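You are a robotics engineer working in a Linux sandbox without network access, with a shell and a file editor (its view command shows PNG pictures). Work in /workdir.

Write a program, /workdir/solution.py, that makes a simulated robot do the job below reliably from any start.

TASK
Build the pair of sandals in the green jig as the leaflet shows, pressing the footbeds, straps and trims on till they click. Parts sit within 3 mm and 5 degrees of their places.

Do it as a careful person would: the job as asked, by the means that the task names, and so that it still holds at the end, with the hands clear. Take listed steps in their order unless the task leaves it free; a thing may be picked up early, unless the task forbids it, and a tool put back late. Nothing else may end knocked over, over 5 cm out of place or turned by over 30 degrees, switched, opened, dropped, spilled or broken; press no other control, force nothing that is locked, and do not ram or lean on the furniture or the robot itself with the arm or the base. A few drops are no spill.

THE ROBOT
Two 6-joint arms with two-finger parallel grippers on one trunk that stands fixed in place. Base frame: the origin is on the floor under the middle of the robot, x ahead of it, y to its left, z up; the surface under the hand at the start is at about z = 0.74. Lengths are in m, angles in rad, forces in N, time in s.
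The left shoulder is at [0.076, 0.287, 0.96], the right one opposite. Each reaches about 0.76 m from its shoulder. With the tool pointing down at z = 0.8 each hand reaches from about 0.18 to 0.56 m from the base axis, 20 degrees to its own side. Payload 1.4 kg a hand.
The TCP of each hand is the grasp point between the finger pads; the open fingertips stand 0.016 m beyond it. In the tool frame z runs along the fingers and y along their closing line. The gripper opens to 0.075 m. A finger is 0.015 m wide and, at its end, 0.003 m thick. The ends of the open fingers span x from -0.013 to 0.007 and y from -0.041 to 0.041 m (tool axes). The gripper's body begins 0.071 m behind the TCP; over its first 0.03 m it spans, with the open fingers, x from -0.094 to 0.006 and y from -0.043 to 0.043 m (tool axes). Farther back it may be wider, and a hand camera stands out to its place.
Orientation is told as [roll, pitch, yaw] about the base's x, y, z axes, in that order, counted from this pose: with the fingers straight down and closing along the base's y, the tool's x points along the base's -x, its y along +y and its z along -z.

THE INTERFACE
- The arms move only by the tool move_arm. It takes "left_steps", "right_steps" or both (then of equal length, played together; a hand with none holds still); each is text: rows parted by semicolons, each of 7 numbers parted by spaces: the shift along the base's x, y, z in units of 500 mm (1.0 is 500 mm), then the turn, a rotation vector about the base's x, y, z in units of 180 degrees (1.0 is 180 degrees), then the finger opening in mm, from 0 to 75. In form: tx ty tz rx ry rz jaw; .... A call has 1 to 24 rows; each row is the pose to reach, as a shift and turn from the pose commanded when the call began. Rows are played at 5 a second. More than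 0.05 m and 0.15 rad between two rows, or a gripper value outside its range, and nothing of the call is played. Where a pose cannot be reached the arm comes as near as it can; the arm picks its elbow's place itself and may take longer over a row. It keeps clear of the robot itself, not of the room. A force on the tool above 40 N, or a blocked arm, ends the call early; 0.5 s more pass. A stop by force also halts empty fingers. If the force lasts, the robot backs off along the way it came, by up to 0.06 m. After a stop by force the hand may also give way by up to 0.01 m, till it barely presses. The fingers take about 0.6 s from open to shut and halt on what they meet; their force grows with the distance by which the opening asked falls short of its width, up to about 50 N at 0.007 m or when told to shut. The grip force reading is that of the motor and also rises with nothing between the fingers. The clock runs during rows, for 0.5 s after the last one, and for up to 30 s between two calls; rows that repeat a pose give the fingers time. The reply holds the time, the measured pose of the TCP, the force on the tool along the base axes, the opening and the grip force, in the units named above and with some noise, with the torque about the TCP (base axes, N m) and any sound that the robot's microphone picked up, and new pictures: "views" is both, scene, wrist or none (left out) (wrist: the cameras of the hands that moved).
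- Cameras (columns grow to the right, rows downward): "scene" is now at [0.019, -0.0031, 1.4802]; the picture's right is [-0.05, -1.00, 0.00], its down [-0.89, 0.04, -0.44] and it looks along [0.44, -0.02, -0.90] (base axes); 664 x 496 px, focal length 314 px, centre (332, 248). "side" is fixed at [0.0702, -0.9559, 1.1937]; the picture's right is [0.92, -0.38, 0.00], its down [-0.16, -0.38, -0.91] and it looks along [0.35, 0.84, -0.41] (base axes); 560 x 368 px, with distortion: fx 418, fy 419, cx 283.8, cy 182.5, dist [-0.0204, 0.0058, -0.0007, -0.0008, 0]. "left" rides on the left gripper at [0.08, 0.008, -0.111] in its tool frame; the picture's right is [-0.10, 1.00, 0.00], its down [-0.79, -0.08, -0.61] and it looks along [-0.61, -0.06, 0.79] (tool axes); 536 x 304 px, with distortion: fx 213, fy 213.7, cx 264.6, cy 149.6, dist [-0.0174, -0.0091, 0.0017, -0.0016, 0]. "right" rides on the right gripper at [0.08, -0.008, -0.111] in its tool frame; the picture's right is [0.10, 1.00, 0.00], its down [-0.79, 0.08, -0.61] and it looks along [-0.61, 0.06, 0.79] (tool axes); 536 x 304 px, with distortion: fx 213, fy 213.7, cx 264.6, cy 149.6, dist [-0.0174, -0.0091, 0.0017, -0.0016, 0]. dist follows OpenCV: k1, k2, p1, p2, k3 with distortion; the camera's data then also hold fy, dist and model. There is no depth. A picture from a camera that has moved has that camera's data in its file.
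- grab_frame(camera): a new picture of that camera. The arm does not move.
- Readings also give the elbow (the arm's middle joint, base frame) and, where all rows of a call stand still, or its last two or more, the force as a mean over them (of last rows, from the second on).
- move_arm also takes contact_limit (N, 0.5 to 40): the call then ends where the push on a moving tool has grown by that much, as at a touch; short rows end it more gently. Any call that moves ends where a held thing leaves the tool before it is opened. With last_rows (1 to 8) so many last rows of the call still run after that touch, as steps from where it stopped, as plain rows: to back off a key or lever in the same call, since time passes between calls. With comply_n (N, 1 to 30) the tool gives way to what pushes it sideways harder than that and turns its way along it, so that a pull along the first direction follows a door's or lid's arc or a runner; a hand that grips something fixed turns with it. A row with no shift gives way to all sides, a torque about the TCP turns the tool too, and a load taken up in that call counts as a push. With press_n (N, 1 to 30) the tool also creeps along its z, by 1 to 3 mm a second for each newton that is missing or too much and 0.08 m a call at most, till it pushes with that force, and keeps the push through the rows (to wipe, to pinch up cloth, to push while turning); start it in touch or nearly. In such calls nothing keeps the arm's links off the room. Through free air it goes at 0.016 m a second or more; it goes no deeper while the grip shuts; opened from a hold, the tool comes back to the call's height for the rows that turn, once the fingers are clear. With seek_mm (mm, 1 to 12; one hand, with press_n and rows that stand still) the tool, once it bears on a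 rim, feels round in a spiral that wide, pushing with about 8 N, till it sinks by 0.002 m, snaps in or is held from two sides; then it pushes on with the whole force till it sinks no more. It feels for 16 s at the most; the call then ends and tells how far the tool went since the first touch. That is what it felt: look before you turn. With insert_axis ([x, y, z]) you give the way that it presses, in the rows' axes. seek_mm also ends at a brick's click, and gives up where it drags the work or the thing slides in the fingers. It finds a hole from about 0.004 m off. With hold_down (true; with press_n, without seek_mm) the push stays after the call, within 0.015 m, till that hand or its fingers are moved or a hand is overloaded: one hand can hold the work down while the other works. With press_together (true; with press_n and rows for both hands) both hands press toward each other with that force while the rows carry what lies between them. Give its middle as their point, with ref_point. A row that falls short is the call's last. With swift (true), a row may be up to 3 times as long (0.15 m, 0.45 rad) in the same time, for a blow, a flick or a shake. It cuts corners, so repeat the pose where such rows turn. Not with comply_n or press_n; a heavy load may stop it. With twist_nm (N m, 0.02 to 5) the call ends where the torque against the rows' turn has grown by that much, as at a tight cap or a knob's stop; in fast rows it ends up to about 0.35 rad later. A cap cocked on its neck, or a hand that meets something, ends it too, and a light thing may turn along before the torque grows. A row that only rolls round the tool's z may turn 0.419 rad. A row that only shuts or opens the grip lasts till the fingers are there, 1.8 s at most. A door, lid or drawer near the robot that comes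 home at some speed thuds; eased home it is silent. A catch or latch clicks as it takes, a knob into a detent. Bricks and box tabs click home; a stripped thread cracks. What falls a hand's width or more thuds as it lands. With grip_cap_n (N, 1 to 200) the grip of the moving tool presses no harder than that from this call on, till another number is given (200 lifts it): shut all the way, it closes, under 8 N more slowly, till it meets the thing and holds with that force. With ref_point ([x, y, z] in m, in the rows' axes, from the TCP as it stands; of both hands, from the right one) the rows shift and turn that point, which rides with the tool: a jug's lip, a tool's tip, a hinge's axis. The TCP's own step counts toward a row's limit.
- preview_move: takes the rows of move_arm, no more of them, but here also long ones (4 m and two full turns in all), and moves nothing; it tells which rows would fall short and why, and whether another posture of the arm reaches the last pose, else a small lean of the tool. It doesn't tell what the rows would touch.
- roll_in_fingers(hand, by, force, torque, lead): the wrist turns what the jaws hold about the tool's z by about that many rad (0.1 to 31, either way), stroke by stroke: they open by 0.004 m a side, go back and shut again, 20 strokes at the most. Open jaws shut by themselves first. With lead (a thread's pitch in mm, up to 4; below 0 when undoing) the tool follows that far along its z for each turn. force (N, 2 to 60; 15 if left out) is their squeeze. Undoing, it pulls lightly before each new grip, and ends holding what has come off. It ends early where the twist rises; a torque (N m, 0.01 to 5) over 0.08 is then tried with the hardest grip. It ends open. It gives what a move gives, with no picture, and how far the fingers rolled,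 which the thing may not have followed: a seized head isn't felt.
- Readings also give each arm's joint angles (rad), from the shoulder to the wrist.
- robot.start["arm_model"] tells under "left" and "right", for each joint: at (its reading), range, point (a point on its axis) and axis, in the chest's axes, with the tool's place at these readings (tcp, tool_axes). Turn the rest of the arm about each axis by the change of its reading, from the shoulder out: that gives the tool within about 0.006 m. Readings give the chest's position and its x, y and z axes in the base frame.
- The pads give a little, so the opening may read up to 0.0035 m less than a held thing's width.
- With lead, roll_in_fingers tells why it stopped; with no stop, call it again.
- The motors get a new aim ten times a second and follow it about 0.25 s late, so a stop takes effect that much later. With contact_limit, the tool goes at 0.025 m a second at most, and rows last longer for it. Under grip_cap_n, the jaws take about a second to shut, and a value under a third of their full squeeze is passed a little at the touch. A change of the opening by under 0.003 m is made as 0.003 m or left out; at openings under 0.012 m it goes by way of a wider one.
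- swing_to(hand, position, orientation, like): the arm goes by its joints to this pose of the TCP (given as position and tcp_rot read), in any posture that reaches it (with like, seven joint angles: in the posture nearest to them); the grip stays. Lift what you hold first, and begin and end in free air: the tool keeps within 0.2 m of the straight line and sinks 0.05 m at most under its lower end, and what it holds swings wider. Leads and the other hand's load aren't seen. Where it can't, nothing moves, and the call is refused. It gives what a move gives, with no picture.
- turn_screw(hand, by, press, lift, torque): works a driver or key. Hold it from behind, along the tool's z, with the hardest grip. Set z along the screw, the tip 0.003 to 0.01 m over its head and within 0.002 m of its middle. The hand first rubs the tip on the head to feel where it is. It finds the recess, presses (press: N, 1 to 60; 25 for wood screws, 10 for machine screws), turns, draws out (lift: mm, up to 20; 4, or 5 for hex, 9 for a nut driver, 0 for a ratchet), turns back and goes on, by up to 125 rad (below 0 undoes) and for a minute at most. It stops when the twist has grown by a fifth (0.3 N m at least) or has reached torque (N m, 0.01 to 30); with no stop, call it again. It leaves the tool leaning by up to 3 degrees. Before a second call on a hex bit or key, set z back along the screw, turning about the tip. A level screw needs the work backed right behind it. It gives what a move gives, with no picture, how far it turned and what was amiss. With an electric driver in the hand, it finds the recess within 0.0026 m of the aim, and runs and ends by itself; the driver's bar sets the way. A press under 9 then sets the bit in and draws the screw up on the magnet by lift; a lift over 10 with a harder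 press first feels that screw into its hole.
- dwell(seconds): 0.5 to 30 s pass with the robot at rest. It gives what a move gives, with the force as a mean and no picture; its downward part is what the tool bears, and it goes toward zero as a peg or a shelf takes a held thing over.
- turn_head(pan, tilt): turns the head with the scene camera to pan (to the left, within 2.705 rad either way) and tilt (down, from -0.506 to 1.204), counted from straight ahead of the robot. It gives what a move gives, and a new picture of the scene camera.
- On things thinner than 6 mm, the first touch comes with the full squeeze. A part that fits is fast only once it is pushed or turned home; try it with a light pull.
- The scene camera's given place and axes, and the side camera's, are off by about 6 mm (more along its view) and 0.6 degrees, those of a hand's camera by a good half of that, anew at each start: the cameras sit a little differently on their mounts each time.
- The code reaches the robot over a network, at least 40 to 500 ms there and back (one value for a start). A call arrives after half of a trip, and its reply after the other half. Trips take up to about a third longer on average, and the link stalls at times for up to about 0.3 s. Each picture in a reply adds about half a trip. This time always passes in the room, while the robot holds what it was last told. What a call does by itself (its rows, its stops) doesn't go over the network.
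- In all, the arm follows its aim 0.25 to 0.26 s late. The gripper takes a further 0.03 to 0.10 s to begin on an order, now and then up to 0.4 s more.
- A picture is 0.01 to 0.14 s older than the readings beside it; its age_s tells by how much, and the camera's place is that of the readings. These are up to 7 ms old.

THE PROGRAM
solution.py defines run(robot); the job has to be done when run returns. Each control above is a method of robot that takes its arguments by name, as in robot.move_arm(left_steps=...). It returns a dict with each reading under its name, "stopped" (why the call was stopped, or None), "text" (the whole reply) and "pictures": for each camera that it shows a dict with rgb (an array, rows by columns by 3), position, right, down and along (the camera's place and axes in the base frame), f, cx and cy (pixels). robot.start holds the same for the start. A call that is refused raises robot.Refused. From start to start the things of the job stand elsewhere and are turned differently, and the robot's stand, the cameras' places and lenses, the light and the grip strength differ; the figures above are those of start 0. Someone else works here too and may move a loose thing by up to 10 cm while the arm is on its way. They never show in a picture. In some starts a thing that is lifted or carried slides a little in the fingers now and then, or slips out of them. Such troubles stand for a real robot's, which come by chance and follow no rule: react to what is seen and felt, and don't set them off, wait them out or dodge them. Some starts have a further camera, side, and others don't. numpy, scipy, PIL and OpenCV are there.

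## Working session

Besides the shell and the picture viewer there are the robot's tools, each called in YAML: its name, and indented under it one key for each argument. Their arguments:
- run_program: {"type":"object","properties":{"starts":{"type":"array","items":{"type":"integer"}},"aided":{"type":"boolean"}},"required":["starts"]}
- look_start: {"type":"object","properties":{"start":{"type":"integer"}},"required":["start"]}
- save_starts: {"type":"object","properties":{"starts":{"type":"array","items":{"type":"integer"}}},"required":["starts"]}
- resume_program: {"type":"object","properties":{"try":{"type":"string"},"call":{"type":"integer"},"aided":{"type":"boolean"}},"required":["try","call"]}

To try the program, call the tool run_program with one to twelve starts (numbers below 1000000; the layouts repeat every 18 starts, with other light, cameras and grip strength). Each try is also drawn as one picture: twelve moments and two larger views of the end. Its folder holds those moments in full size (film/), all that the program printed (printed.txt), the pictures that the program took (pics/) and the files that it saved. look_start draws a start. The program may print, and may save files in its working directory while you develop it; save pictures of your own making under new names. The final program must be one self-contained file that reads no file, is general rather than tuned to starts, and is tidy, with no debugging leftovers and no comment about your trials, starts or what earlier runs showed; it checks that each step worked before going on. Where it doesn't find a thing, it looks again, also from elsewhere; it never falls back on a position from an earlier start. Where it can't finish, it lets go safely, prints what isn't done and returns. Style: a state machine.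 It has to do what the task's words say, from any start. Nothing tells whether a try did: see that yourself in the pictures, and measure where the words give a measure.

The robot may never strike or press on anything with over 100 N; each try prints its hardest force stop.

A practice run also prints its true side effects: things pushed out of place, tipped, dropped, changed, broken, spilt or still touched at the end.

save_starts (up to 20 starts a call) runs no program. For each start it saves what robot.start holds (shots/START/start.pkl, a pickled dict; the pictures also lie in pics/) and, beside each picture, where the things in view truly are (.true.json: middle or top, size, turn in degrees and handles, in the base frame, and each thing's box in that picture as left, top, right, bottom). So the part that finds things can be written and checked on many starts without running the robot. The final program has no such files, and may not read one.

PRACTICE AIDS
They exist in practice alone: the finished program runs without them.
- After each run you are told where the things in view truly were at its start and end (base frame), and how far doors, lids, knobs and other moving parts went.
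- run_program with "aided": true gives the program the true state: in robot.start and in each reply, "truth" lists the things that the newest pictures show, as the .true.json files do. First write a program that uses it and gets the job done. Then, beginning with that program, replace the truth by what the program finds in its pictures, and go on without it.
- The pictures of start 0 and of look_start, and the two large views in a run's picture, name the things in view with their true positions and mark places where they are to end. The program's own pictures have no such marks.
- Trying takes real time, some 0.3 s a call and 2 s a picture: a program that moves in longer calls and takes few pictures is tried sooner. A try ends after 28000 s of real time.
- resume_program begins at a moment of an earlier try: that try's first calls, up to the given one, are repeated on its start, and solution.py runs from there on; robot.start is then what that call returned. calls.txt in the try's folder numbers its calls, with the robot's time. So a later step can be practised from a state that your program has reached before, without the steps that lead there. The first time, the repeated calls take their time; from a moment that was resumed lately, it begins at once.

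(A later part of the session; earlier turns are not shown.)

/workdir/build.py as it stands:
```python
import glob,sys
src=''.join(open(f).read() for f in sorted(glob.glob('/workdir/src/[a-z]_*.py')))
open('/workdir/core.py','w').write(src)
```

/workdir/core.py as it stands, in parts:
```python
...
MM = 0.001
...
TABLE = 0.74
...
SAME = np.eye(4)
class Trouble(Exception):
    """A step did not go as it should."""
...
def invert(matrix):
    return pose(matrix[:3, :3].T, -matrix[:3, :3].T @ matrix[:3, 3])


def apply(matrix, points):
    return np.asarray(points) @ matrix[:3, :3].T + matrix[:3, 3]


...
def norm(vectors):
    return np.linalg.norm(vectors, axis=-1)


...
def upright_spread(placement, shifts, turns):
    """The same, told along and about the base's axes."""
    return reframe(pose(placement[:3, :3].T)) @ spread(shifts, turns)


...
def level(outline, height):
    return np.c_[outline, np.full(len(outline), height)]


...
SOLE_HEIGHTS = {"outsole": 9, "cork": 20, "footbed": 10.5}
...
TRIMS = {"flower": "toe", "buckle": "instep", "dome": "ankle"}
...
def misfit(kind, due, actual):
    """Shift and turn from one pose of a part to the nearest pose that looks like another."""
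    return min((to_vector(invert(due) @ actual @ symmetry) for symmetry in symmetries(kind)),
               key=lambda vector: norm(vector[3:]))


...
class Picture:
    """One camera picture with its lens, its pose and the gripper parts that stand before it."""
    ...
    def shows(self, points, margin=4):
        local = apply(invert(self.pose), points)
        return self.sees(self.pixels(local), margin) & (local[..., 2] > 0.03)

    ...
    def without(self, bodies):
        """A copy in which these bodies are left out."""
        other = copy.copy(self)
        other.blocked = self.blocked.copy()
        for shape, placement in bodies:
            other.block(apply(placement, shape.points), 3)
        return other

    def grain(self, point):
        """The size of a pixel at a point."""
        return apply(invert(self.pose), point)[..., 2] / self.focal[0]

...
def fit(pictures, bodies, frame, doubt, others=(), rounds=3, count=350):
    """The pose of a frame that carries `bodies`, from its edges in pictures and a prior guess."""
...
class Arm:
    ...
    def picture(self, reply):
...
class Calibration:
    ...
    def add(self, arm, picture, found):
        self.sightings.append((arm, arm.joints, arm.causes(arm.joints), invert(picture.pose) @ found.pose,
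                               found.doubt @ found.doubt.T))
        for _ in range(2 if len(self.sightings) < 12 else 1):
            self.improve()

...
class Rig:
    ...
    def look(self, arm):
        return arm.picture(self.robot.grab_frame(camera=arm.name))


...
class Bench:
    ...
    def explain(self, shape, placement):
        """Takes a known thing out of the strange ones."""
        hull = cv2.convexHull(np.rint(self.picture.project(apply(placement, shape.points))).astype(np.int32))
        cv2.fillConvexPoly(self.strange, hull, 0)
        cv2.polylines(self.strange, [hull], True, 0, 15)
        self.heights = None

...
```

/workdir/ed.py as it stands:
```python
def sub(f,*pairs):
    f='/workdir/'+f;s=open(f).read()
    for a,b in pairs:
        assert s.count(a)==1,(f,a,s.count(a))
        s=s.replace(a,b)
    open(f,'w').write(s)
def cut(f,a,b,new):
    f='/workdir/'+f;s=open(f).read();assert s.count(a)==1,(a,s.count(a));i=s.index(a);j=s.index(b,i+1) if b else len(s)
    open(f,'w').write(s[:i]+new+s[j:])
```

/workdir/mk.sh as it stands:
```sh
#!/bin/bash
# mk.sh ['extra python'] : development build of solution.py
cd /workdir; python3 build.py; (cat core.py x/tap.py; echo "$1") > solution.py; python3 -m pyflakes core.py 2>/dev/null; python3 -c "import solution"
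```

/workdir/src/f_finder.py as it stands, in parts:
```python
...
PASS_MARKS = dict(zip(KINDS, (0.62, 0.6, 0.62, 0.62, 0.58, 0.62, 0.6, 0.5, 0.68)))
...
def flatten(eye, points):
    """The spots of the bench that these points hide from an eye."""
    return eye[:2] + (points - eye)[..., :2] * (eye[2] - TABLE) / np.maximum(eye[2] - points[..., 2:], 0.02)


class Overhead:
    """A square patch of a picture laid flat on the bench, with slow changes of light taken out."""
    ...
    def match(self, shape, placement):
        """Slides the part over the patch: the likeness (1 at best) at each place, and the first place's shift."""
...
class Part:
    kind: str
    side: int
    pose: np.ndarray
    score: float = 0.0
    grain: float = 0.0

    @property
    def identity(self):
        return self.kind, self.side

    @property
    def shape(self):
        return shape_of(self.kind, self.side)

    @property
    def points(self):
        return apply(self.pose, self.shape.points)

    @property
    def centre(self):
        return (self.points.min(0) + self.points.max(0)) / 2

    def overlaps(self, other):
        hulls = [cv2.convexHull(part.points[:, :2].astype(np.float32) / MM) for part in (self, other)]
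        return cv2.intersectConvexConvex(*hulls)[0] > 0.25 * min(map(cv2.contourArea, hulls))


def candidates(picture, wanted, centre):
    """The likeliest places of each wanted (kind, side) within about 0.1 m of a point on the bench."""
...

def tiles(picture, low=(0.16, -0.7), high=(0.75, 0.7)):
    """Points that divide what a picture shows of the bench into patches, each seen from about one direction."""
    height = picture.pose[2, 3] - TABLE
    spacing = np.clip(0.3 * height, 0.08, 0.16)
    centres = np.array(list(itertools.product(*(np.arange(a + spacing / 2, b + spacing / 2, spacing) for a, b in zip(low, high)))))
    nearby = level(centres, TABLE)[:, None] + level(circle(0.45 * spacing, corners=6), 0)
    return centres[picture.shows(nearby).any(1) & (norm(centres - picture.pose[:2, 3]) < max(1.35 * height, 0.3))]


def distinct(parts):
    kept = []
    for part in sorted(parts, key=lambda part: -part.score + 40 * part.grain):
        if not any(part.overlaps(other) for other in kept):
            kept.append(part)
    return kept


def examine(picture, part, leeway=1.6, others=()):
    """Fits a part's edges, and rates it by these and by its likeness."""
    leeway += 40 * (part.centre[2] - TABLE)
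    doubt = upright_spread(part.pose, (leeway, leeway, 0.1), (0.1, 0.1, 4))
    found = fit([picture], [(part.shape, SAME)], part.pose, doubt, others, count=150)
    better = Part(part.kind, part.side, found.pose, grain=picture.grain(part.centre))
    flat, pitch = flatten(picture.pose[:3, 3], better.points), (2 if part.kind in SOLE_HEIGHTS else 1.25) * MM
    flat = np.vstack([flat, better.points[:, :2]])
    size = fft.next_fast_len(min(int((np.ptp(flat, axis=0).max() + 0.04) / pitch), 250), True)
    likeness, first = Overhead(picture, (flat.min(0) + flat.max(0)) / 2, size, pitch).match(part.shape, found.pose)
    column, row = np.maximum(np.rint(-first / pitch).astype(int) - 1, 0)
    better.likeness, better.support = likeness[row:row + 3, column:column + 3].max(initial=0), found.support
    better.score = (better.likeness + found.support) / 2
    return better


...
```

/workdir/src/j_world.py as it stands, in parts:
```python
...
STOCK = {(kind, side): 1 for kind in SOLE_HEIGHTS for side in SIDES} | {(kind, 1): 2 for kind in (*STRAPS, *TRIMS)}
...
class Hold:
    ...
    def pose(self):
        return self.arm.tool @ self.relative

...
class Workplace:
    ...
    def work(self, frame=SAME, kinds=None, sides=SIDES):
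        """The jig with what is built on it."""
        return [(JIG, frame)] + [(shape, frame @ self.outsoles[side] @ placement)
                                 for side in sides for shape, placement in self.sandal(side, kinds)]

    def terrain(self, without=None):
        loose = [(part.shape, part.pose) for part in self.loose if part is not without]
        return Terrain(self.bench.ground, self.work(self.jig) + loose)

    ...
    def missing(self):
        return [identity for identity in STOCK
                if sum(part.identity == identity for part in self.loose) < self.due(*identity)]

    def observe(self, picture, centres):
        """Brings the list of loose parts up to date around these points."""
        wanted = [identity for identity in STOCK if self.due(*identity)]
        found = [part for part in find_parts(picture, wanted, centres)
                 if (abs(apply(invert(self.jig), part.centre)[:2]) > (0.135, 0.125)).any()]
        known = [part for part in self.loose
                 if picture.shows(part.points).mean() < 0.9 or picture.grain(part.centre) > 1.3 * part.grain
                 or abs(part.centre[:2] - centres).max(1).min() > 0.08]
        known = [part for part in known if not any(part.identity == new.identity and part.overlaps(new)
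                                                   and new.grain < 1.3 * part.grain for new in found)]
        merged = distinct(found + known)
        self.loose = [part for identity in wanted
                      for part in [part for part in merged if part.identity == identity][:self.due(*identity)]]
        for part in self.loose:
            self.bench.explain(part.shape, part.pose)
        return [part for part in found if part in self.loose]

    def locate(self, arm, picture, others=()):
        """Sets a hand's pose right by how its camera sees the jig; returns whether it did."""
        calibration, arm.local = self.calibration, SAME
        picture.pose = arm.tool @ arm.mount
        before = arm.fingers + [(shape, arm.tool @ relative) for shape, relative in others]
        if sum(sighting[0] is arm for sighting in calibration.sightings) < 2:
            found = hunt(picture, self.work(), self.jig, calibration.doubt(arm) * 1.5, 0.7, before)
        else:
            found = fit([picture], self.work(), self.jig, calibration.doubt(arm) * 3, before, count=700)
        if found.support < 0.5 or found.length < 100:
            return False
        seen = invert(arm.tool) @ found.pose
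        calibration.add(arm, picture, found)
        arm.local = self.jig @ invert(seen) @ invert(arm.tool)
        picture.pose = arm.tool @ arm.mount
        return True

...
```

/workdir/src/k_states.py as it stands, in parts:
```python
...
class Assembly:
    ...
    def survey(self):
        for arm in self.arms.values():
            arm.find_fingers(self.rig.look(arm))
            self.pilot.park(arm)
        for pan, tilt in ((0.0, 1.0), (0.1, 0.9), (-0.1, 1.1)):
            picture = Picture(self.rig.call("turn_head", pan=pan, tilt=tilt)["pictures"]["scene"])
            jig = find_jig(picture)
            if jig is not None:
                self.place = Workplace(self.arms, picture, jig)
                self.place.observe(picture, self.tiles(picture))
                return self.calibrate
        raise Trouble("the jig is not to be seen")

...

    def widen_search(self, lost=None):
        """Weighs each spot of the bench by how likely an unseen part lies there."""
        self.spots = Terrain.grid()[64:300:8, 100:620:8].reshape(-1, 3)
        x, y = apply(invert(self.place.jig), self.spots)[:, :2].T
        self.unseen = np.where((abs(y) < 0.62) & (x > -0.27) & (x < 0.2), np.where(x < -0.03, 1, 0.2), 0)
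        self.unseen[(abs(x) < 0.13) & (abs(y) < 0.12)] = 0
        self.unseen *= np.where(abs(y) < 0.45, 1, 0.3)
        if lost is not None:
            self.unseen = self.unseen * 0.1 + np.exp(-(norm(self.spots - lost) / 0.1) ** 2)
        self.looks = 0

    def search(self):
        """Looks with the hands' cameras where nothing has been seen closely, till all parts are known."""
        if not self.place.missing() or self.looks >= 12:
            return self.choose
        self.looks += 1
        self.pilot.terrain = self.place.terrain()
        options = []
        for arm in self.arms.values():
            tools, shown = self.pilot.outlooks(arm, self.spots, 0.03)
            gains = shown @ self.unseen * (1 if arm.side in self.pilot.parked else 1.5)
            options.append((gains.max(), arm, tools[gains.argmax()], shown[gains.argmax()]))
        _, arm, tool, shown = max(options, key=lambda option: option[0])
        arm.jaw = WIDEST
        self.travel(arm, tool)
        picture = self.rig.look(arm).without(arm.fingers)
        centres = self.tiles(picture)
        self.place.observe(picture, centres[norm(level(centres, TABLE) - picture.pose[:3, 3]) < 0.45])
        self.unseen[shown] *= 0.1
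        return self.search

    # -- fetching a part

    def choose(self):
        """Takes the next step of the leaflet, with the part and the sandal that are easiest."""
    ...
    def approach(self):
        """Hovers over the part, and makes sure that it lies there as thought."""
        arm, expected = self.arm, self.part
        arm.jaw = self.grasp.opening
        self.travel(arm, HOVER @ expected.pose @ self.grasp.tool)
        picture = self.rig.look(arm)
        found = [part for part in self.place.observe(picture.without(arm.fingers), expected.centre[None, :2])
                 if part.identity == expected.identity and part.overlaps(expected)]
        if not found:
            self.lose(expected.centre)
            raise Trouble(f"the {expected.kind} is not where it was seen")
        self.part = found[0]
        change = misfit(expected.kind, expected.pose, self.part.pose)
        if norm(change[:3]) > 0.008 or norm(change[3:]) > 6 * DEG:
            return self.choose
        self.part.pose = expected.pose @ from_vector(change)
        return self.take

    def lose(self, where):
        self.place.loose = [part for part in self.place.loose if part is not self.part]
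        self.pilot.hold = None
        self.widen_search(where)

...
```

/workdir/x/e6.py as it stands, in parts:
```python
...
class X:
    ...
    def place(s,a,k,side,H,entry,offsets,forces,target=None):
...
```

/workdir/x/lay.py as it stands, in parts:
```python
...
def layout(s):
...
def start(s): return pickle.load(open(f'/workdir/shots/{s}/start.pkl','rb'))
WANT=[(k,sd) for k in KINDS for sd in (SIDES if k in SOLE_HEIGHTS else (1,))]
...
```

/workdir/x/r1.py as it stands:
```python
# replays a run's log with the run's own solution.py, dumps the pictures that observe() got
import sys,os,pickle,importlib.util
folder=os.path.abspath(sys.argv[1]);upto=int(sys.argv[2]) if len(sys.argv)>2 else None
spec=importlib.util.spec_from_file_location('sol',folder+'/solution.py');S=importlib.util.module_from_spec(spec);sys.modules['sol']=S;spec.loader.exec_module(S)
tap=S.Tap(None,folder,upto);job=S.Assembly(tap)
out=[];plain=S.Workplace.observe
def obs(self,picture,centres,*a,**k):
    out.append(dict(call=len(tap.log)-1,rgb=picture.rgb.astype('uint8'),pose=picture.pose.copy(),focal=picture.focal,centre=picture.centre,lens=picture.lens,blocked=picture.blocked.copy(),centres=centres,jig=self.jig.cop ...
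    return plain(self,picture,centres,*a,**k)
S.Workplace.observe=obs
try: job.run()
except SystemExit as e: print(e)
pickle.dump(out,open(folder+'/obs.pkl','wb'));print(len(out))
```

View /workdir/v/a.png

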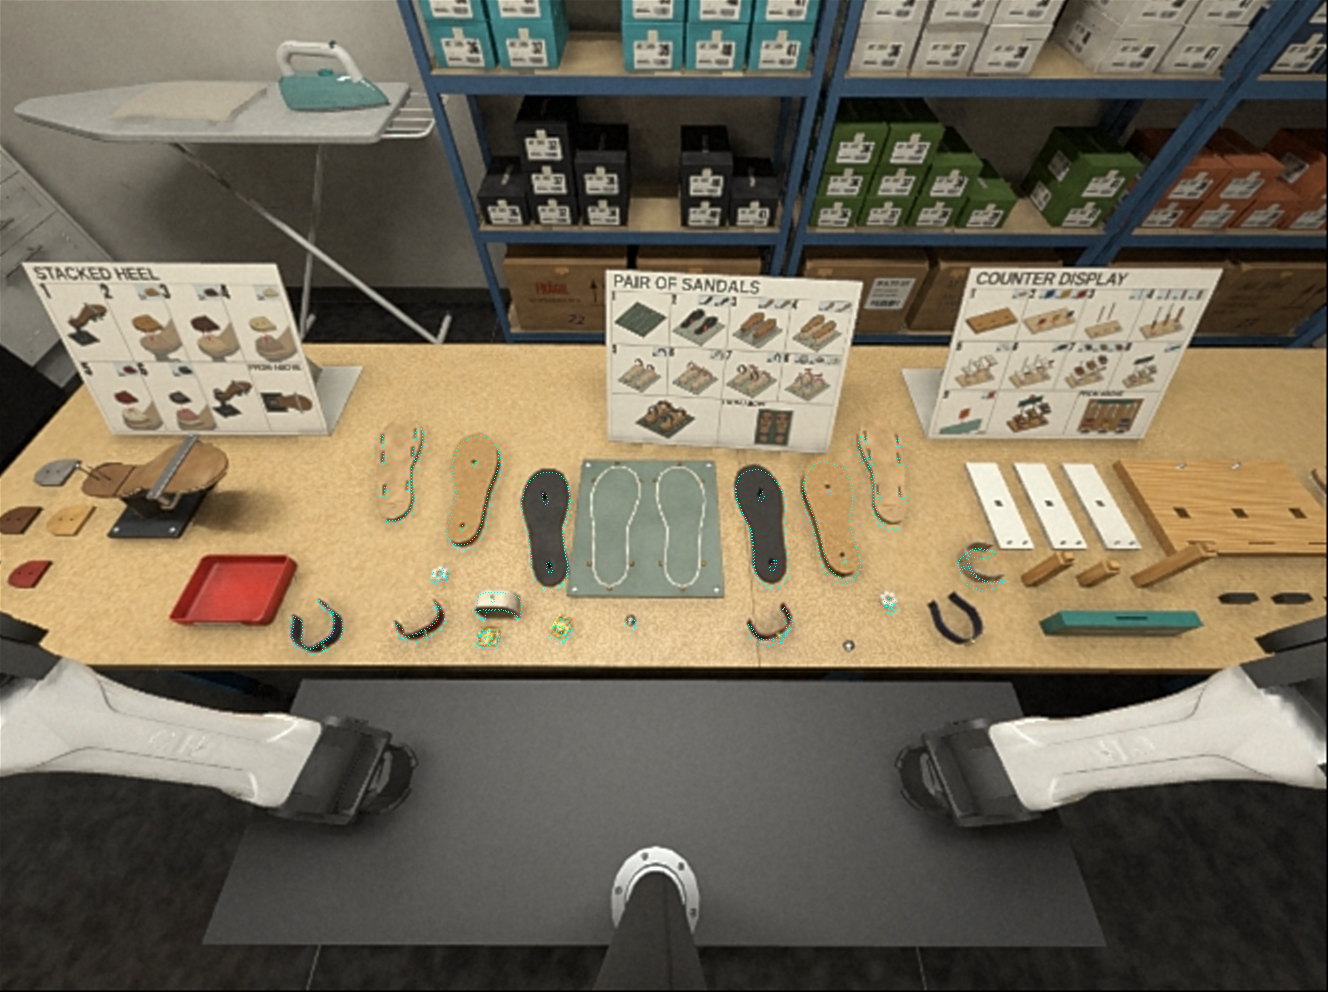

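```bash
cd /workdir && python3 - <<'EOF'
from ed import *
cut('src/f_finder.py','def examine(',None,'''def examine(picture, part, leeway=1.6):
    """Fits a part's edges, and rates it by these and by its likeness; above 0 is a pass."""
    leeway += 40 * (part.centre[2] - TABLE)
    doubt = upright_spread(part.pose, (leeway, leeway, 0.1), (0.1, 0.1, 4))
    found = fit([picture], [(part.shape, SAME)], part.pose, doubt, count=150)
    better = Part(part.kind, part.side, found.pose, grain=picture.grain(part.centre))
    flat = np.vstack([flatten(picture.pose[:3, 3], better.points), better.points[:, :2]])
    pitch = (2 if part.kind in SOLE_HEIGHTS else 1.25) * MM
    size = fft.next_fast_len(min(int((np.ptp(flat, axis=0).max() + 0.04) / pitch), 250), True)
    likeness, first = Overhead(picture, (flat.min(0) + flat.max(0)) / 2, size, pitch).match(part.shape, found.pose)
    column, row = np.maximum(np.rint(-first / pitch).astype(int) - 1, 0)
    better.score = (likeness[row:row + 3, column:column + 3].max(initial=0) + found.support) / 2 - PASS_MARKS[part.kind]
    return better


def find_parts(picture, wanted, centres):
    """The parts that a picture shows near these points on the bench."""
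    found = [part for centre in centres for part in candidates(picture, wanted, centre)]
    found = [examine(picture, part) for identity in wanted
             for part in distinct([part for part in found if part.identity == identity])[:7]]
    return distinct([part for part in found if part.score > 0 and picture.shows(part.points).mean() > 0.4
                     and (part.grain < 1.8 * MM or part.kind != "buckle")])
''')
cut('src/j_world.py','    def observe(','    def locate(','''    def review(self, picture, part):
        """A known part as a picture shows it: found again, gone (None), or unchanged where it can't tell."""
        eye = picture.pose[:3, 3]
        nearer = [other.body for other in self.loose if norm(other.centre - eye) < norm(part.centre - eye)]
        view = picture.without(nearer + self.work(self.jig)[1:])
        shown = view.shows(part.points).mean()
        if shown < 0.4 or view.grain(part.centre) > max(1.1 * part.grain, 1.3 * MM):
            return part
        again = examine(view, part, 5)
        return again if again.score > -0.06 else part if again.score > -0.15 or shown < 0.8 else None

    def observe(self, picture, centres, wanted=None):
        """Checks the known loose parts, looks for others around these points, and returns those that it saw."""
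        before, due = self.loose, [identity for identity in STOCK if self.due(*identity)]
        known = list(filter(None, [self.review(picture, part) for part in before]))
        found = [part for part in find_parts(picture, wanted or due, centres)
                 if (abs(apply(invert(self.jig), part.centre)[:2]) > (0.135, 0.125)).any()]
        unsure = [part for part in known if part in before
                  and any(part.identity == new.identity and part.overlaps(new) and new.grain < 1.3 * part.grain for new in found)]
        merged = distinct([part for part in found + known if part not in unsure])
        self.loose = [part for identity in due
                      for part in [part for part in merged if part.identity == identity][:self.due(*identity)]]
        for part in self.loose:
            self.bench.explain(*part.body)
        return [part for part in self.loose if part not in before]

''')
sub('src/j_world.py',('loose = [(part.shape, part.pose) for part in self.loose if part is not without]','loose = [part.body for part in self.loose if part is not without]'))
sub('src/f_finder.py',('''    @property
    def points(self):''','''    @property
    def body(self):
        return self.shape, self.pose

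    @property
    def points(self):'''))
cut('src/k_states.py','    def tiles(','    def widen_search','')
sub('src/k_states.py',
('''                self.place.observe(picture, self.tiles(picture))
                return''','''                self.place.observe(picture, tiles(picture))
                return'''),
('''        self.place.observe(picture, self.tiles(picture))
        return picture''','''        self.place.observe(picture, tiles(picture))
        return picture'''),
('''        centres = self.tiles(picture)
        self.place.observe(picture, centres[norm(level(centres, TABLE) - picture.pose[:3, 3]) < 0.45])
''','''        self.place.observe(picture, tiles(picture), self.place.missing())
'''))
EOF
python3 build.py; cat > x/d5.py <<'EOF'
from lay import *
import sys
for s in range(int(sys.argv[1]),18,2):
    P=Picture(start(s)['pictures']['scene']);L=layout(s);t=time.time()
    F=find_parts(P,WANT,tiles(P));hit=set();out=[]
    for p in F:
        m=[t_ for t_ in L if norm((t_.centre-p.centre)[:2])<.03 and t_.identity==p.identity and norm(misfit(p.kind,t_.pose,p.pose)[3:])<.3]
        if m: hit.add(id(m[0]))
        else: out.append('%s%s %.2f (%.2f %.2f)'%('W:' if any(t_.overlaps(p) for t_ in L) else '',p.kind,p.score,*p.centre[:2]))
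    print(s,len(L),len(tiles(P)),'%.0fs'%(time.time()-t),'miss',' '.join(t_.kind for t_ in L if id(t_) not in hit and t_.kind!='buckle'),'| extra',*out,flush=True)
EOF
cd x; export OMP_NUM_THREADS=1; python3 d5.py 0 > /tmp/a.txt & python3 d5.py 1 >/tmp/b.txt; wait; sort -n /tmp/a.txt /tmp/b.txt
```

```text
0 16 36 25s miss outsole cork cork flower | extra dome 0.19 (0.30 -0.05) ankle 0.17 (0.27 -0.48)
1 16 36 25s miss outsole cork outsole cork ankle instep | extra ankle 0.19 (0.28 -0.41) dome 0.17 (0.36 -0.17)
2 16 36 25s miss  | extra ankle 0.27 (0.27 -0.49) dome 0.18 (0.29 0.05)
3 16 36 26s miss outsole cork footbed | extra ankle 0.21 (0.28 -0.45) dome 0.12 (0.24 -0.28) dome 0.01 (0.32 0.14) W:instep 0.01 (0.45 -0.18)
4 16 36 26s miss outsole cork outsole cork flower ankle toe | extra ankle 0.26 (0.37 -0.35) dome 0.13 (0.34 -0.13)
5 16 36 26s miss outsole cork | extra ankle 0.23 (0.35 -0.45) dome 0.06 (0.24 -0.18)
6 16 36 24s miss outsole cork outsole toe instep dome | extra dome 0.10 (0.36 -0.17) ankle 0.09 (0.28 -0.52)
7 16 36 24s miss  | extra ankle 0.20 (0.44 -0.58) dome 0.08 (0.38 0.15)
8 16 36 23s miss cork footbed footbed | extra ankle 0.12 (0.43 -0.11) W:dome 0.02 (0.56 0.33)
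9 16 36 25s miss outsole cork toe ankle dome footbed flower | extra dome 0.05 (0.26 -0.22)
10 16 36 24s miss footbed ankle dome | extra ankle 0.17 (0.22 -0.10)
11 16 36 23s miss outsole cork outsole cork footbed | extra ankle 0.20 (0.40 -0.46) dome 0.14 (0.40 -0.14) dome 0.07 (0.83 0.02)
12 16 36 23s miss outsole flower instep | extra
13 16 36 23s miss cork outsole flower | extra ankle 0.25 (0.50 -0.51) dome 0.10 (0.43 -0.11)
14 16 36 24s miss cork outsole cork | extra ankle 0.18 (0.23 -0.45) dome 0.01 (0.27 0.03)
15 16 36 24s miss outsole cork footbed footbed toe flower | extra ankle 0.13 (0.28 -0.49) dome 0.07 (0.29 0.05) dome 0.01 (0.32 0.14) dome 0.01 (0.73 0.26)
16 16 36 28s miss instep | extra ankle 0.26 (0.24 -0.37) dome 0.08 (0.43 0.11)
17 16 36 30s miss outsole cork cork toe dome instep | extra ankle 0.10 (0.28 -0.34) dome 0.00 (0.22 0.01)
```

```bash
cd /workdir && python3 - <<'EOF'
from ed import *
sub('src/f_finder.py',
('''    return distinct([part for part in found if part.score > 0 and picture.shows(part.points).mean() > 0.4
                     and (part.grain < 1.8 * MM or part.kind != "buckle")])''',
'''    return distinct([part for part in found if picture.shows(part.points).mean() > 0.4
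                     and part.score > (0.1 if part.kind in TRIMS and part.grain > 1.8 * MM else 0)])'''),
('def tiles(picture, low=(0.16, -0.7), high=(0.75, 0.7)):','def tiles(picture):'),
('''    centres = np.array(list(itertools.product(*(np.arange(a + spacing / 2, b + spacing / 2, spacing) for a, b in zip(low, high)))))
''','''    centres = np.mgrid[0.15:0.63:spacing, -0.72:0.65:spacing].reshape(2, -1).T + spacing / 2
'''))
cut('src/k_states.py','''        picture = self.rig.look(arm)
        found = [part for part in self.place.observe''','''        change = misfit(expected.kind''','''        picture = self.rig.look(arm).without(arm.fingers)
        found = [part for part in self.place.observe(picture, expected.centre[None, :2])
                 if part.identity == expected.identity and part.overlaps(expected)]
        if not found:
            self.lose(expected.centre)
            self.place.observe(picture, tiles(picture), [expected.identity])
            raise Trouble(f"the {expected.kind} is not where it was seen")
        self.part = found[0]
''')
EOF
python3 build.py; cd x; export OMP_NUM_THREADS=1; python3 d5.py 0 > /tmp/a.txt & python3 d5.py 1 >/tmp/b.txt; wait; sort -n /tmp/a.txt /tmp/b.txt | sed 's/miss.*|/|/'; cd ..; ./mk.sh
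```

```text
0 16 27 23s | extra dome 0.19 (0.30 -0.05) ankle 0.18 (0.27 -0.48)
1 16 27 22s | extra ankle 0.20 (0.29 -0.41) dome 0.18 (0.36 -0.17)
2 16 27 23s | extra ankle 0.27 (0.27 -0.49) dome 0.17 (0.29 0.05)
3 16 27 24s | extra ankle 0.21 (0.28 -0.45) dome 0.12 (0.24 -0.28) W:buckle 0.10 (0.25 0.26) W:instep 0.01 (0.45 -0.18)
4 16 27 26s | extra ankle 0.26 (0.37 -0.35) dome 0.12 (0.34 -0.13)
5 16 27 23s | extra ankle 0.23 (0.35 -0.45)
6 16 27 25s | extra ankle 0.09 (0.28 -0.52)
7 16 27 24s | extra ankle 0.19 (0.44 -0.58)
8 16 27 25s | extra ankle 0.12 (0.43 -0.11)
9 16 27 25s | extra
10 16 27 23s | extra ankle 0.17 (0.22 -0.10)
11 16 27 23s | extra ankle 0.20 (0.40 -0.46) dome 0.14 (0.40 -0.14)
12 16 27 26s | extra
13 16 27 25s | extra ankle 0.25 (0.50 -0.51) dome 0.13 (0.43 -0.11)
14 16 27 22s | extra ankle 0.17 (0.23 -0.45)
15 16 27 24s | extra ankle 0.14 (0.28 -0.49)
16 16 27 21s | extra ankle 0.26 (0.24 -0.37)
17 16 27 21s | extra ankle 0.12 (0.28 -0.34)
```

run_program:
  starts: [3,7]
  aided: true

```text
start 3: the program ran to its end; ended at 869 s after 472 calls; force stops 0; side effects: none; picture: runs/023_start3/film.png
truly, at the start (base frame, m): left outsole middle [0.447, 0.193, 0.757], turned -79.0 degrees; left cork platform middle [0.468, -0.3, 0.75], turned -90.0 degrees; right outsole middle [0.457, -0.181, 0.757], turned -88.0 degrees; right cork platform middle [0.52, 0.337, 0.75], turned -86.0 degrees; left footbed middle [0.567, 0.485, 0.745], turned -76.0 degrees; toe strap middle [0.269, 0.359, 0.752], turned -57.0 degrees; leather flower middle [0.353, 0.355, 0.745], turned 125.0 degrees; instep strap middle [0.295, 0.244, 0.769], turned -90.0 degrees; dress buckle middle [0.251, 0.257, 0.744], turned 88.0 degrees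; ankle strap middle [0.262, 0.515, 0.751], turned -52.0 degrees; dome stud middle [0.278, 0.043, 0.746], turned -61.0 degrees; right footbed middle [0.567, -0.418, 0.745], turned -97.0 degrees; toe strap middle [0.269, -0.173, 0.752], turned -64.0 degrees; leather flower middle [0.313, -0.363, 0.745], turned 131.0 degrees; instep strap middle [0.375, -0.522, 0.753], turned 178.0 degrees; dress buckle middle [0.267, 0.148, 0.744], turned -23.0 degrees
truly, at the end (base frame, m): left outsole middle [0.451, 0.078, 0.765], turned -89.0 degrees; left cork platform middle [0.451, 0.078, 0.767], turned -90.0 degrees; right outsole middle [0.449, -0.039, 0.765], turned -90.0 degrees; right cork platform middle [0.449, -0.039, 0.767], turned -90.0 degrees; left footbed middle [0.451, 0.078, 0.783], turned -89.0 degrees; toe strap middle [0.522, 0.078, 0.801], turned 91.0 degrees; leather flower middle [0.353, 0.355, 0.745], turned 125.0 degrees; instep strap middle [0.295, 0.244, 0.769], turned -90.0 degrees; dress buckle middle [0.251, 0.257, 0.744], turned 88.0 degrees; ankle strap middle [0.262, 0.515, 0.751], turned -52.0 degrees; dome stud middle [0.278, 0.043, 0.746], turned -61.0 degrees; right footbed middle [0.449, -0.039, 0.783], turned -90.0 degrees; toe strap middle [0.614, 0.05, 0.763], turned -3.0 degrees; leather flower middle [0.313, -0.363, 0.745], turned 131.0 degrees; instep strap middle [0.375, -0.522, 0.753], turned 178.0 degrees; dress buckle middle [0.267, 0.148, 0.744], turned -23.0 degrees
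Setback: the footbed is not held as it should be
Setback: the right arm was stopped: stopped in row 7 (right hand): the arm was blocked (hand on something outside); the commanded pose is now the measured one
Setback: the right arm was stopped: stopped in row 7 (right hand): the arm was blocked (hand on something outside); the commanded pose is now the measured one
Setback: the right arm was stopped: stopped in row 7 (right hand): the arm was blocked (hand on something outside); the commanded pose is now the measured one
Setback: the right arm was stopped: stopped in row 4 (right hand): the arm was blocked (hand on something outside); the commanded pose is now the measured one
Setback: the right arm was stopped: stopped in row 4 (right hand): the arm was blocked (hand on something outside); the commanded pose is now the measured one
Setback: the right arm was stopped: stopped in row 4 (right hand): the arm was blocked (hand on something outside); the commanded pose is now the measured one
Setback: the right arm was stopped: stopped in row 4 (right hand): the arm was blocked (hand on something outside); the commanded pose is now the measured one
Setback: the right arm was stopped: stopped in row 4 (right hand): the arm was blocked (hand on something outside); the commanded pose is now the measured one
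Setback: the right arm was stopped: stopped in row 5 (right hand): the arm was blocked (hand on something outside); the commanded pose is now the measured one
Setback: the right arm was stopped: stopped in row 4 (right hand): the arm was blocked (hand on something outside); the commanded pose is now the measured one
Setback: the right arm was stopped: stopped in row 4 (right hand): the arm was blocked (hand on something outside); the commanded pose is now the measured one
Setback: the right arm was stopped: stopped in row 4 (right hand): the arm was blocked (hand on something outside); the commanded pose is now the measured one
Setback: the right arm fell short of its aim
Not built in: right toe, left instep, right instep, left ankle, right ankle, left flower, right flower, left buckle, right buckle, left dome, right dome

start 7: the program ran to its end; ended at 768 s after 389 calls; force stops 0; side effects: none; picture: runs/023_start7/film.png
truly, at the start (base frame, m): left outsole middle [0.565, 0.1, 0.757], turned -95.0 degrees; left cork platform middle [0.526, -0.41, 0.75], turned -88.0 degrees; right outsole middle [0.584, -0.279, 0.757], turned -96.0 degrees; right cork platform middle [0.545, 0.216, 0.75], turned -91.0 degrees; left footbed middle [0.598, 0.367, 0.745], turned -88.0 degrees; toe strap middle [0.43, 0.421, 0.752], turned 94.0 degrees; leather flower middle [0.386, 0.065, 0.745], turned 106.0 degrees; instep strap middle [0.292, 0.25, 0.753], turned 100.0 degrees; dress buckle middle [0.312, 0.026, 0.744], turned -58.0 degrees; ankle strap middle [0.39, 0.334, 0.751], turned 78.0 degrees; dome stud middle [0.353, 0.21, 0.746], turned 8.0 degrees; right footbed middle [0.518, -0.515, 0.745], turned -90.0 degrees; toe strap middle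 [0.348, -0.537, 0.752], turned -15.0 degrees; leather flower middle [0.386, -0.328, 0.745], turned -154.0 degrees; instep strap middle [0.343, -0.626, 0.753], turned 166.0 degrees; dress buckle middle [0.318, -0.166, 0.744], turned 176.0 degrees
truly, at the end (base frame, m): left outsole middle [0.499, -0.022, 0.765], turned -91.0 degrees; left cork platform middle [0.499, -0.022, 0.767], turned -91.0 degrees; right outsole middle [0.499, -0.137, 0.765], turned -90.0 degrees; right cork platform middle [0.498, -0.137, 0.767], turned -90.0 degrees; left footbed middle [0.499, -0.022, 0.783], turned -90.0 degrees; toe strap middle [0.57, -0.023, 0.801], turned -90.0 degrees; leather flower middle [0.386, 0.065, 0.745], turned 106.0 degrees; instep strap middle [0.292, 0.25, 0.753], turned 100.0 degrees; dress buckle middle [0.312, 0.026, 0.744], turned -58.0 degrees; ankle strap middle [0.39, 0.334, 0.751], turned 78.0 degrees; dome stud middle [0.353, 0.21, 0.746], turned 8.0 degrees; right footbed middle [0.499, -0.137, 0.783], turned -90.0 degrees; toe strap middle [0.57, -0.137, 0.801], turned 90.0 degrees; leather flower middle [0.386, -0.328, 0.745], turned -154.0 degrees; instep strap middle [0.343, -0.626, 0.753], turned 166.0 degrees; dress buckle middle [0.318, -0.166, 0.744], turned 176.0 degrees
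Setback: there is no way to go on with the outsole
Setback: the outsole is not held as it should be
Setback: the instep is not where it was seen
Setback: the instep is not where it was seen
Setback: the instep is not where it was seen
Setback: the instep is not where it was seen
Setback: the instep is not where it was seen
Setback: the instep is not where it was seen
Setback: the instep is not where it was seen
Setback: the instep is not where it was seen
Setback: the instep is not where it was seen
Not built in: left instep, right instep, left ankle, right ankle, left flower, right flower, left buckle, right buckle, left dome, right dome
```

```bash
cd /workdir; grep -v "    fit" runs/023_start3/trace.txt | awk '$1>=108' | cut -c1-150 | head -150
```

```text
 108  259s approach  cpu 1
 112  264s     lower [-1.5 -0.1 -0.6 -4.3  2.2  2. ]
 115  270s take  cpu 0
 116  270s inspect fit w=55.8 cpu 0
 119  276s     measure [-2.4  2.6 39.6 11.1  7.1  0.7]
 122  278s     measure [-0.4 -1.7 30.4 -0.7  3.3  1.2]
 125  282s align  cpu 0
 127  287s     measure [-2.5 -2.3 18.6 -3.9  8.5  0.7]
 128  290s insert snaps 0 cpu 0
 130  294s release  cpu 0
 131  294s verify  cpu 0
 131  294s search missing  cpu 0
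 131  294s choose footbed side -1 arm -1 at [ 578.8 -422.6  745.3] tilt 10 cpu 0
 133  299s approach  cpu 1
 137  304s     lower [ 0.6  0.8  1.  -1.3 -3.   2.8]
 140  310s take  cpu 0
 141  310s inspect fit w=55.8 cpu 0
 144  317s     measure [ 0.5  0.9 18.9 -5.8  4.9 -2.5]
 146  318s     measure [-1.8 -0.8  9.2 -4.   4.4  5.2]
 147  320s align  cpu 1
 149  325s     measure [-1.4 -0.   3.6  7.9 -3.  -1.5]
 149  325s insert snaps 0 cpu 0
 150  327s     bear_down 8 [-0.1 -0.1  0.6 -0.4  0.1 -0.1] f [-2.9 -1.7  7.3]
 151  328s     bear_down 14 [-0.2 -0.3  0.8 -1.6 -0.3  0.6] f [-1.1  0.2 13. ]
 152  330s     bear_down 20 [-0.2 -0.4  0.3 -1.3 -3.1 -1.3] f [ 0.6  2.7 18.9]
 153  331s     bear_down 0.5 [ 0.1  0.7 -0.5 -2.8 -3.3 -1. ] f [-1.3 -1.5 -1.9]
 153  331s press snaps 1 cpu 0
 155  335s release  cpu 0
 156  335s verify  cpu 0
 156  335s search missing  cpu 0
 156  335s choose footbed side 1 arm 1 at [570.  493.7 745.3] tilt 20 cpu 0
 159  346s approach  cpu 1
 162  351s     lower [-0.4 -0.3 -0.  -0.7  1.9 -0.8]
 165  360s take  cpu 0
 167  364s !! inspect the footbed is not held as it should be
 167  364s inspect  cpu 0
 167  364s recover  cpu 0
 169  368s search missing  cpu 2
 169  368s search missing  cpu 0
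 169  368s choose footbed side 1 arm 1 at [600.9 576.7 745.3] tilt 29 cpu 0
 171  372s approach  cpu 1
 175  378s     lower [ 0.5  0.3 -0.7 -1.7  2.9  0.7]
 178  384s take  cpu 0
 179  384s inspect fit w=55.8 cpu 0
 183  391s     measure [-0.1  1.8 17.3  7.8 10.6 -2.5]
 185  393s     measure [ 0.3  0.4 12.3 -0.2 -1.4  3.1]
 186  394s align  cpu 1
 188  400s     measure [-0.8 -0.6  2.3  2.9 -6.9  4.2]
 188  400s insert snaps 0 cpu 0
 189  402s     bear_down 8 [ 0.7 -0.2 -0.6 -2.1 -1.8 -3. ] f [ 1.2 -0.6  7.5]
 190  404s     bear_down 14 [ 0.6 -0.  -1.  -2.2 -3.3 -1.6] f [ 0.6 -0.8 11.8]
 191  405s     bear_down 20 [-0.4 -1.  -2.1  0.2 -0.8 -3.1] f [ 0.2  0.5 18.2]
 192  407s     bear_down 0.5 [ 0.2 -0.7 -1.   1.9 -1.9  0.3] f [ 1.6 -1.5 -2.1]
 192  407s press snaps 1 cpu 0
 194  411s release  cpu 0
 195  411s verify  cpu 0
 195  411s search missing  cpu 0
 195  411s choose toe side 1 arm 1 at [279.7 363.8 752. ] tilt 0 cpu 1
 197  416s approach  cpu 1
 200  420s     lower [-0.2  0.3 -0.4  2.2  1.1 -0.2]
 203  426s take  cpu 0
 204  426s inspect pass w=2.3 cpu 1
 218  458s hand_over  cpu 1
 219  458s inspect fit w=63.6 cpu 0
 222  464s     measure [ 0.3 -0.8 19.6  1.5  3.3  0.4]
 224  466s     measure [ 0.1 -0.9 12.7  1.6  2.4 -1. ]
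 226  468s align  cpu 1
 228  474s     measure [-1.1 -0.3  2.  -5.8  4.3  4.8]
 228  474s insert snaps 0 cpu 0
 229  477s     bear_down 8 [ 1.   0.2  2.  -2.7 -3.2  1.3] f [ 1.8 -1.3  7.5]
 230  479s !! press the right arm was stopped: stopped in row 7 (right hand): the arm was blocked (hand on something outside); the commanded pose is n
 230  479s press snaps 0 cpu 0
 232  482s recover  cpu 0
 233  482s inspect fit w=63.6 cpu 0
 236  486s     measure [ -0.1  -1.   22.5   4.4 -10.5  -1.3]
 239  488s     measure [-0.2  0.5 12.6 -0.4 -7.8 -4.3]
 241  491s align  cpu 1
 243  496s     measure [-1.  -0.3  2.   2.9 11.1  2.4]
 243  496s insert snaps 0 cpu 0
 244  499s     bear_down 8 [ 1.   0.6  2.6 -3.2 -5.   5.5] f [2.7 2.3 7.5]
 245  502s !! press the right arm was stopped: stopped in row 7 (right hand): the arm was blocked (hand on something outside); the commanded pose is n
 245  502s press snaps 0 cpu 0
 247  505s recover  cpu 0
 248  505s inspect fit w=63.6 cpu 0
 251  508s     measure [ 2.  -0.3 23.   3.9 -7.6  2. ]
 253  509s     measure [-0.8 -0.5 12.1 -2.2 -5.2  0.4]
 254  511s align  cpu 0
 256  516s     measure [-0.4 -0.2  1.8  5.5  0.8  0.9]
 256  516s insert snaps 0 cpu 0
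 257  519s     bear_down 8 [ 1.2  0.5  3.5  1.2 -9.6  4.1] f [2.9 2.3 7. ]
 258  522s !! press the right arm was stopped: stopped in row 7 (right hand): the arm was blocked (hand on something outside); the commanded pose is n
 258  522s press snaps 0 cpu 0
 260  524s recover  cpu 0
 261  524s inspect rest w=63.2 cpu 1
 267  536s rest  cpu 0
 267  536s choose toe side 1 arm 1 at [271.3 134.3 761. ] tilt 18 cpu 0
 272  550s approach  cpu 1
 278  558s     lower [-0.5  0.1  0.1  0.9  2.4  2.4]
 281  563s take  cpu 0
 282  563s inspect fit w=63.6 cpu 0
 286  570s     measure [ 1.5 -4.7 19.7  1.5 -1.7 -0.2]
 289  573s     measure [-0.3 -0.5 10.6 -4.9  4.4  2.4]
 291  575s align  cpu 1
 293  581s     measure [-0.6  0.3  1.7 11.1  1.8  8.1]
 293  581s insert snaps 0 cpu 0
 294  583s     bear_down 8 [-0.5 -1.1 -0.8 -1.2  0.6  0.4] f [-4.3  2.   7.1]
 295  585s     bear_down 14 [-0.2 -0.9 -0.9 -4.1 -1.3  1.9] f [ 0.7 -0.2 14. ]
 296  586s     bear_down 20 [ -0.6  -1.8  -1.9 -10.8   1.7  -0.4] f [ 1.2  0.1 20.2]
 297  588s     bear_down 0.5 [ 0.1 -1.2 -1.1 -8.5 -0.6  0.9] f [0.3 0.1 0.1]
 297  588s press snaps 1 cpu 0
 299  592s release  cpu 0
 300  592s verify  cpu 0
 302  596s search missing  cpu 1
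 302  596s search missing  cpu 0
 302  596s choose toe side -1 arm 1 at [ 283.6 -169.5  752. ] tilt 15 cpu 1
 304  602s approach  cpu 1
 307  606s     lower [-0.5  0.  -2.8  1.3 -2.4 -2.7]
 310  612s take  cpu 0
 311  612s inspect pass w=2.3 cpu 1
 323  639s hand_over  cpu 1
 324  639s inspect fit w=63.6 cpu 0
 327  645s     measure [ 2.1 -0.4 20.2 -6.6 -7.9 -0.5]
 329  646s     measure [-1.  -0.1 12.3 -2.2  1.   0.6]
 330  648s align  cpu 1
 332  653s     measure [-0.6 -0.2  1.7 -4.2  8.3 -0.1]
 332  653s insert snaps 0 cpu 0
 333  656s     bear_down 8 [ 1.5 -0.2  1.5  0.2 -7.9  0.2] f [-3.  -1.7  7.5]
 334  658s     bear_down 14 [  1.1   0.4   2.6  -2.  -11.4   0.3] f [-2.9 -2.5 14.1]
 335  659s     bear_down 20 [  0.2  -1.3   2.5  -4.  -10.8  -0.3] f [-0.7  0.6 19.7]
 336  661s     bear_down 26 [-0.  -1.7  2.6 -7.5 -5.9 -0.2] f [-0.9 -0.2 24.9]
 337  663s !! press the right arm was stopped: stopped in row 4 (right hand): the arm was blocked (hand on something outside); the commanded pose is n
 337  663s press snaps 0 cpu 0
 339  665s recover  cpu 0
 340  665s inspect fit w=63.6 cpu 0
 343  669s     measure [  2.    0.2  22.1   3.6 -13.7   0.6]
 345  670s     measure [-0.6 -0.  11.1  0.   5.1  2. ]
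 346  672s align  cpu 1
 348  677s     measure [-0.3 -0.2  1.1 -6.6  3.4  2.3]
 348  677s insert snaps 0 cpu 0
 349  680s     bear_down 8 [ 1.6  0.4  2.2 -0.7 -6.7 -1.3] f [1.1 0.  9.2]
 350  681s     bear_down 14 [ 2.2  0.6  3.6 -0.3 -9.6 -0.9] f [ 0.9  0.2 13.8]
 351  683s     bear_down 20 [  1.9  -0.1   4.9  -1.5 -11.2  -0.8] f [-0.8 -0.4 18.7]
 352  685s     bear_down 26 [  1.3  -1.    4.4  -4.  -10.6  -1.8] f [ 0.5 -0.8 26. ]
 353  686s !! press the right arm was stopped: stopped in row 4 (right hand): the arm was blocked (hand on something outside); the commanded pose is n
 353  686s press snaps 0 cpu 0
 355  689s recover  cpu 0
 356  689s inspect fit w=63.6 cpu 0
 360  693s     measure [ 0.2  1.2 20.8  5.7 -9.6 -1.2]
 362  695s     measure [-2.1 -0.4 10.9 -7.8  8.1  1.2]
 363  696s align  cpu 1
```

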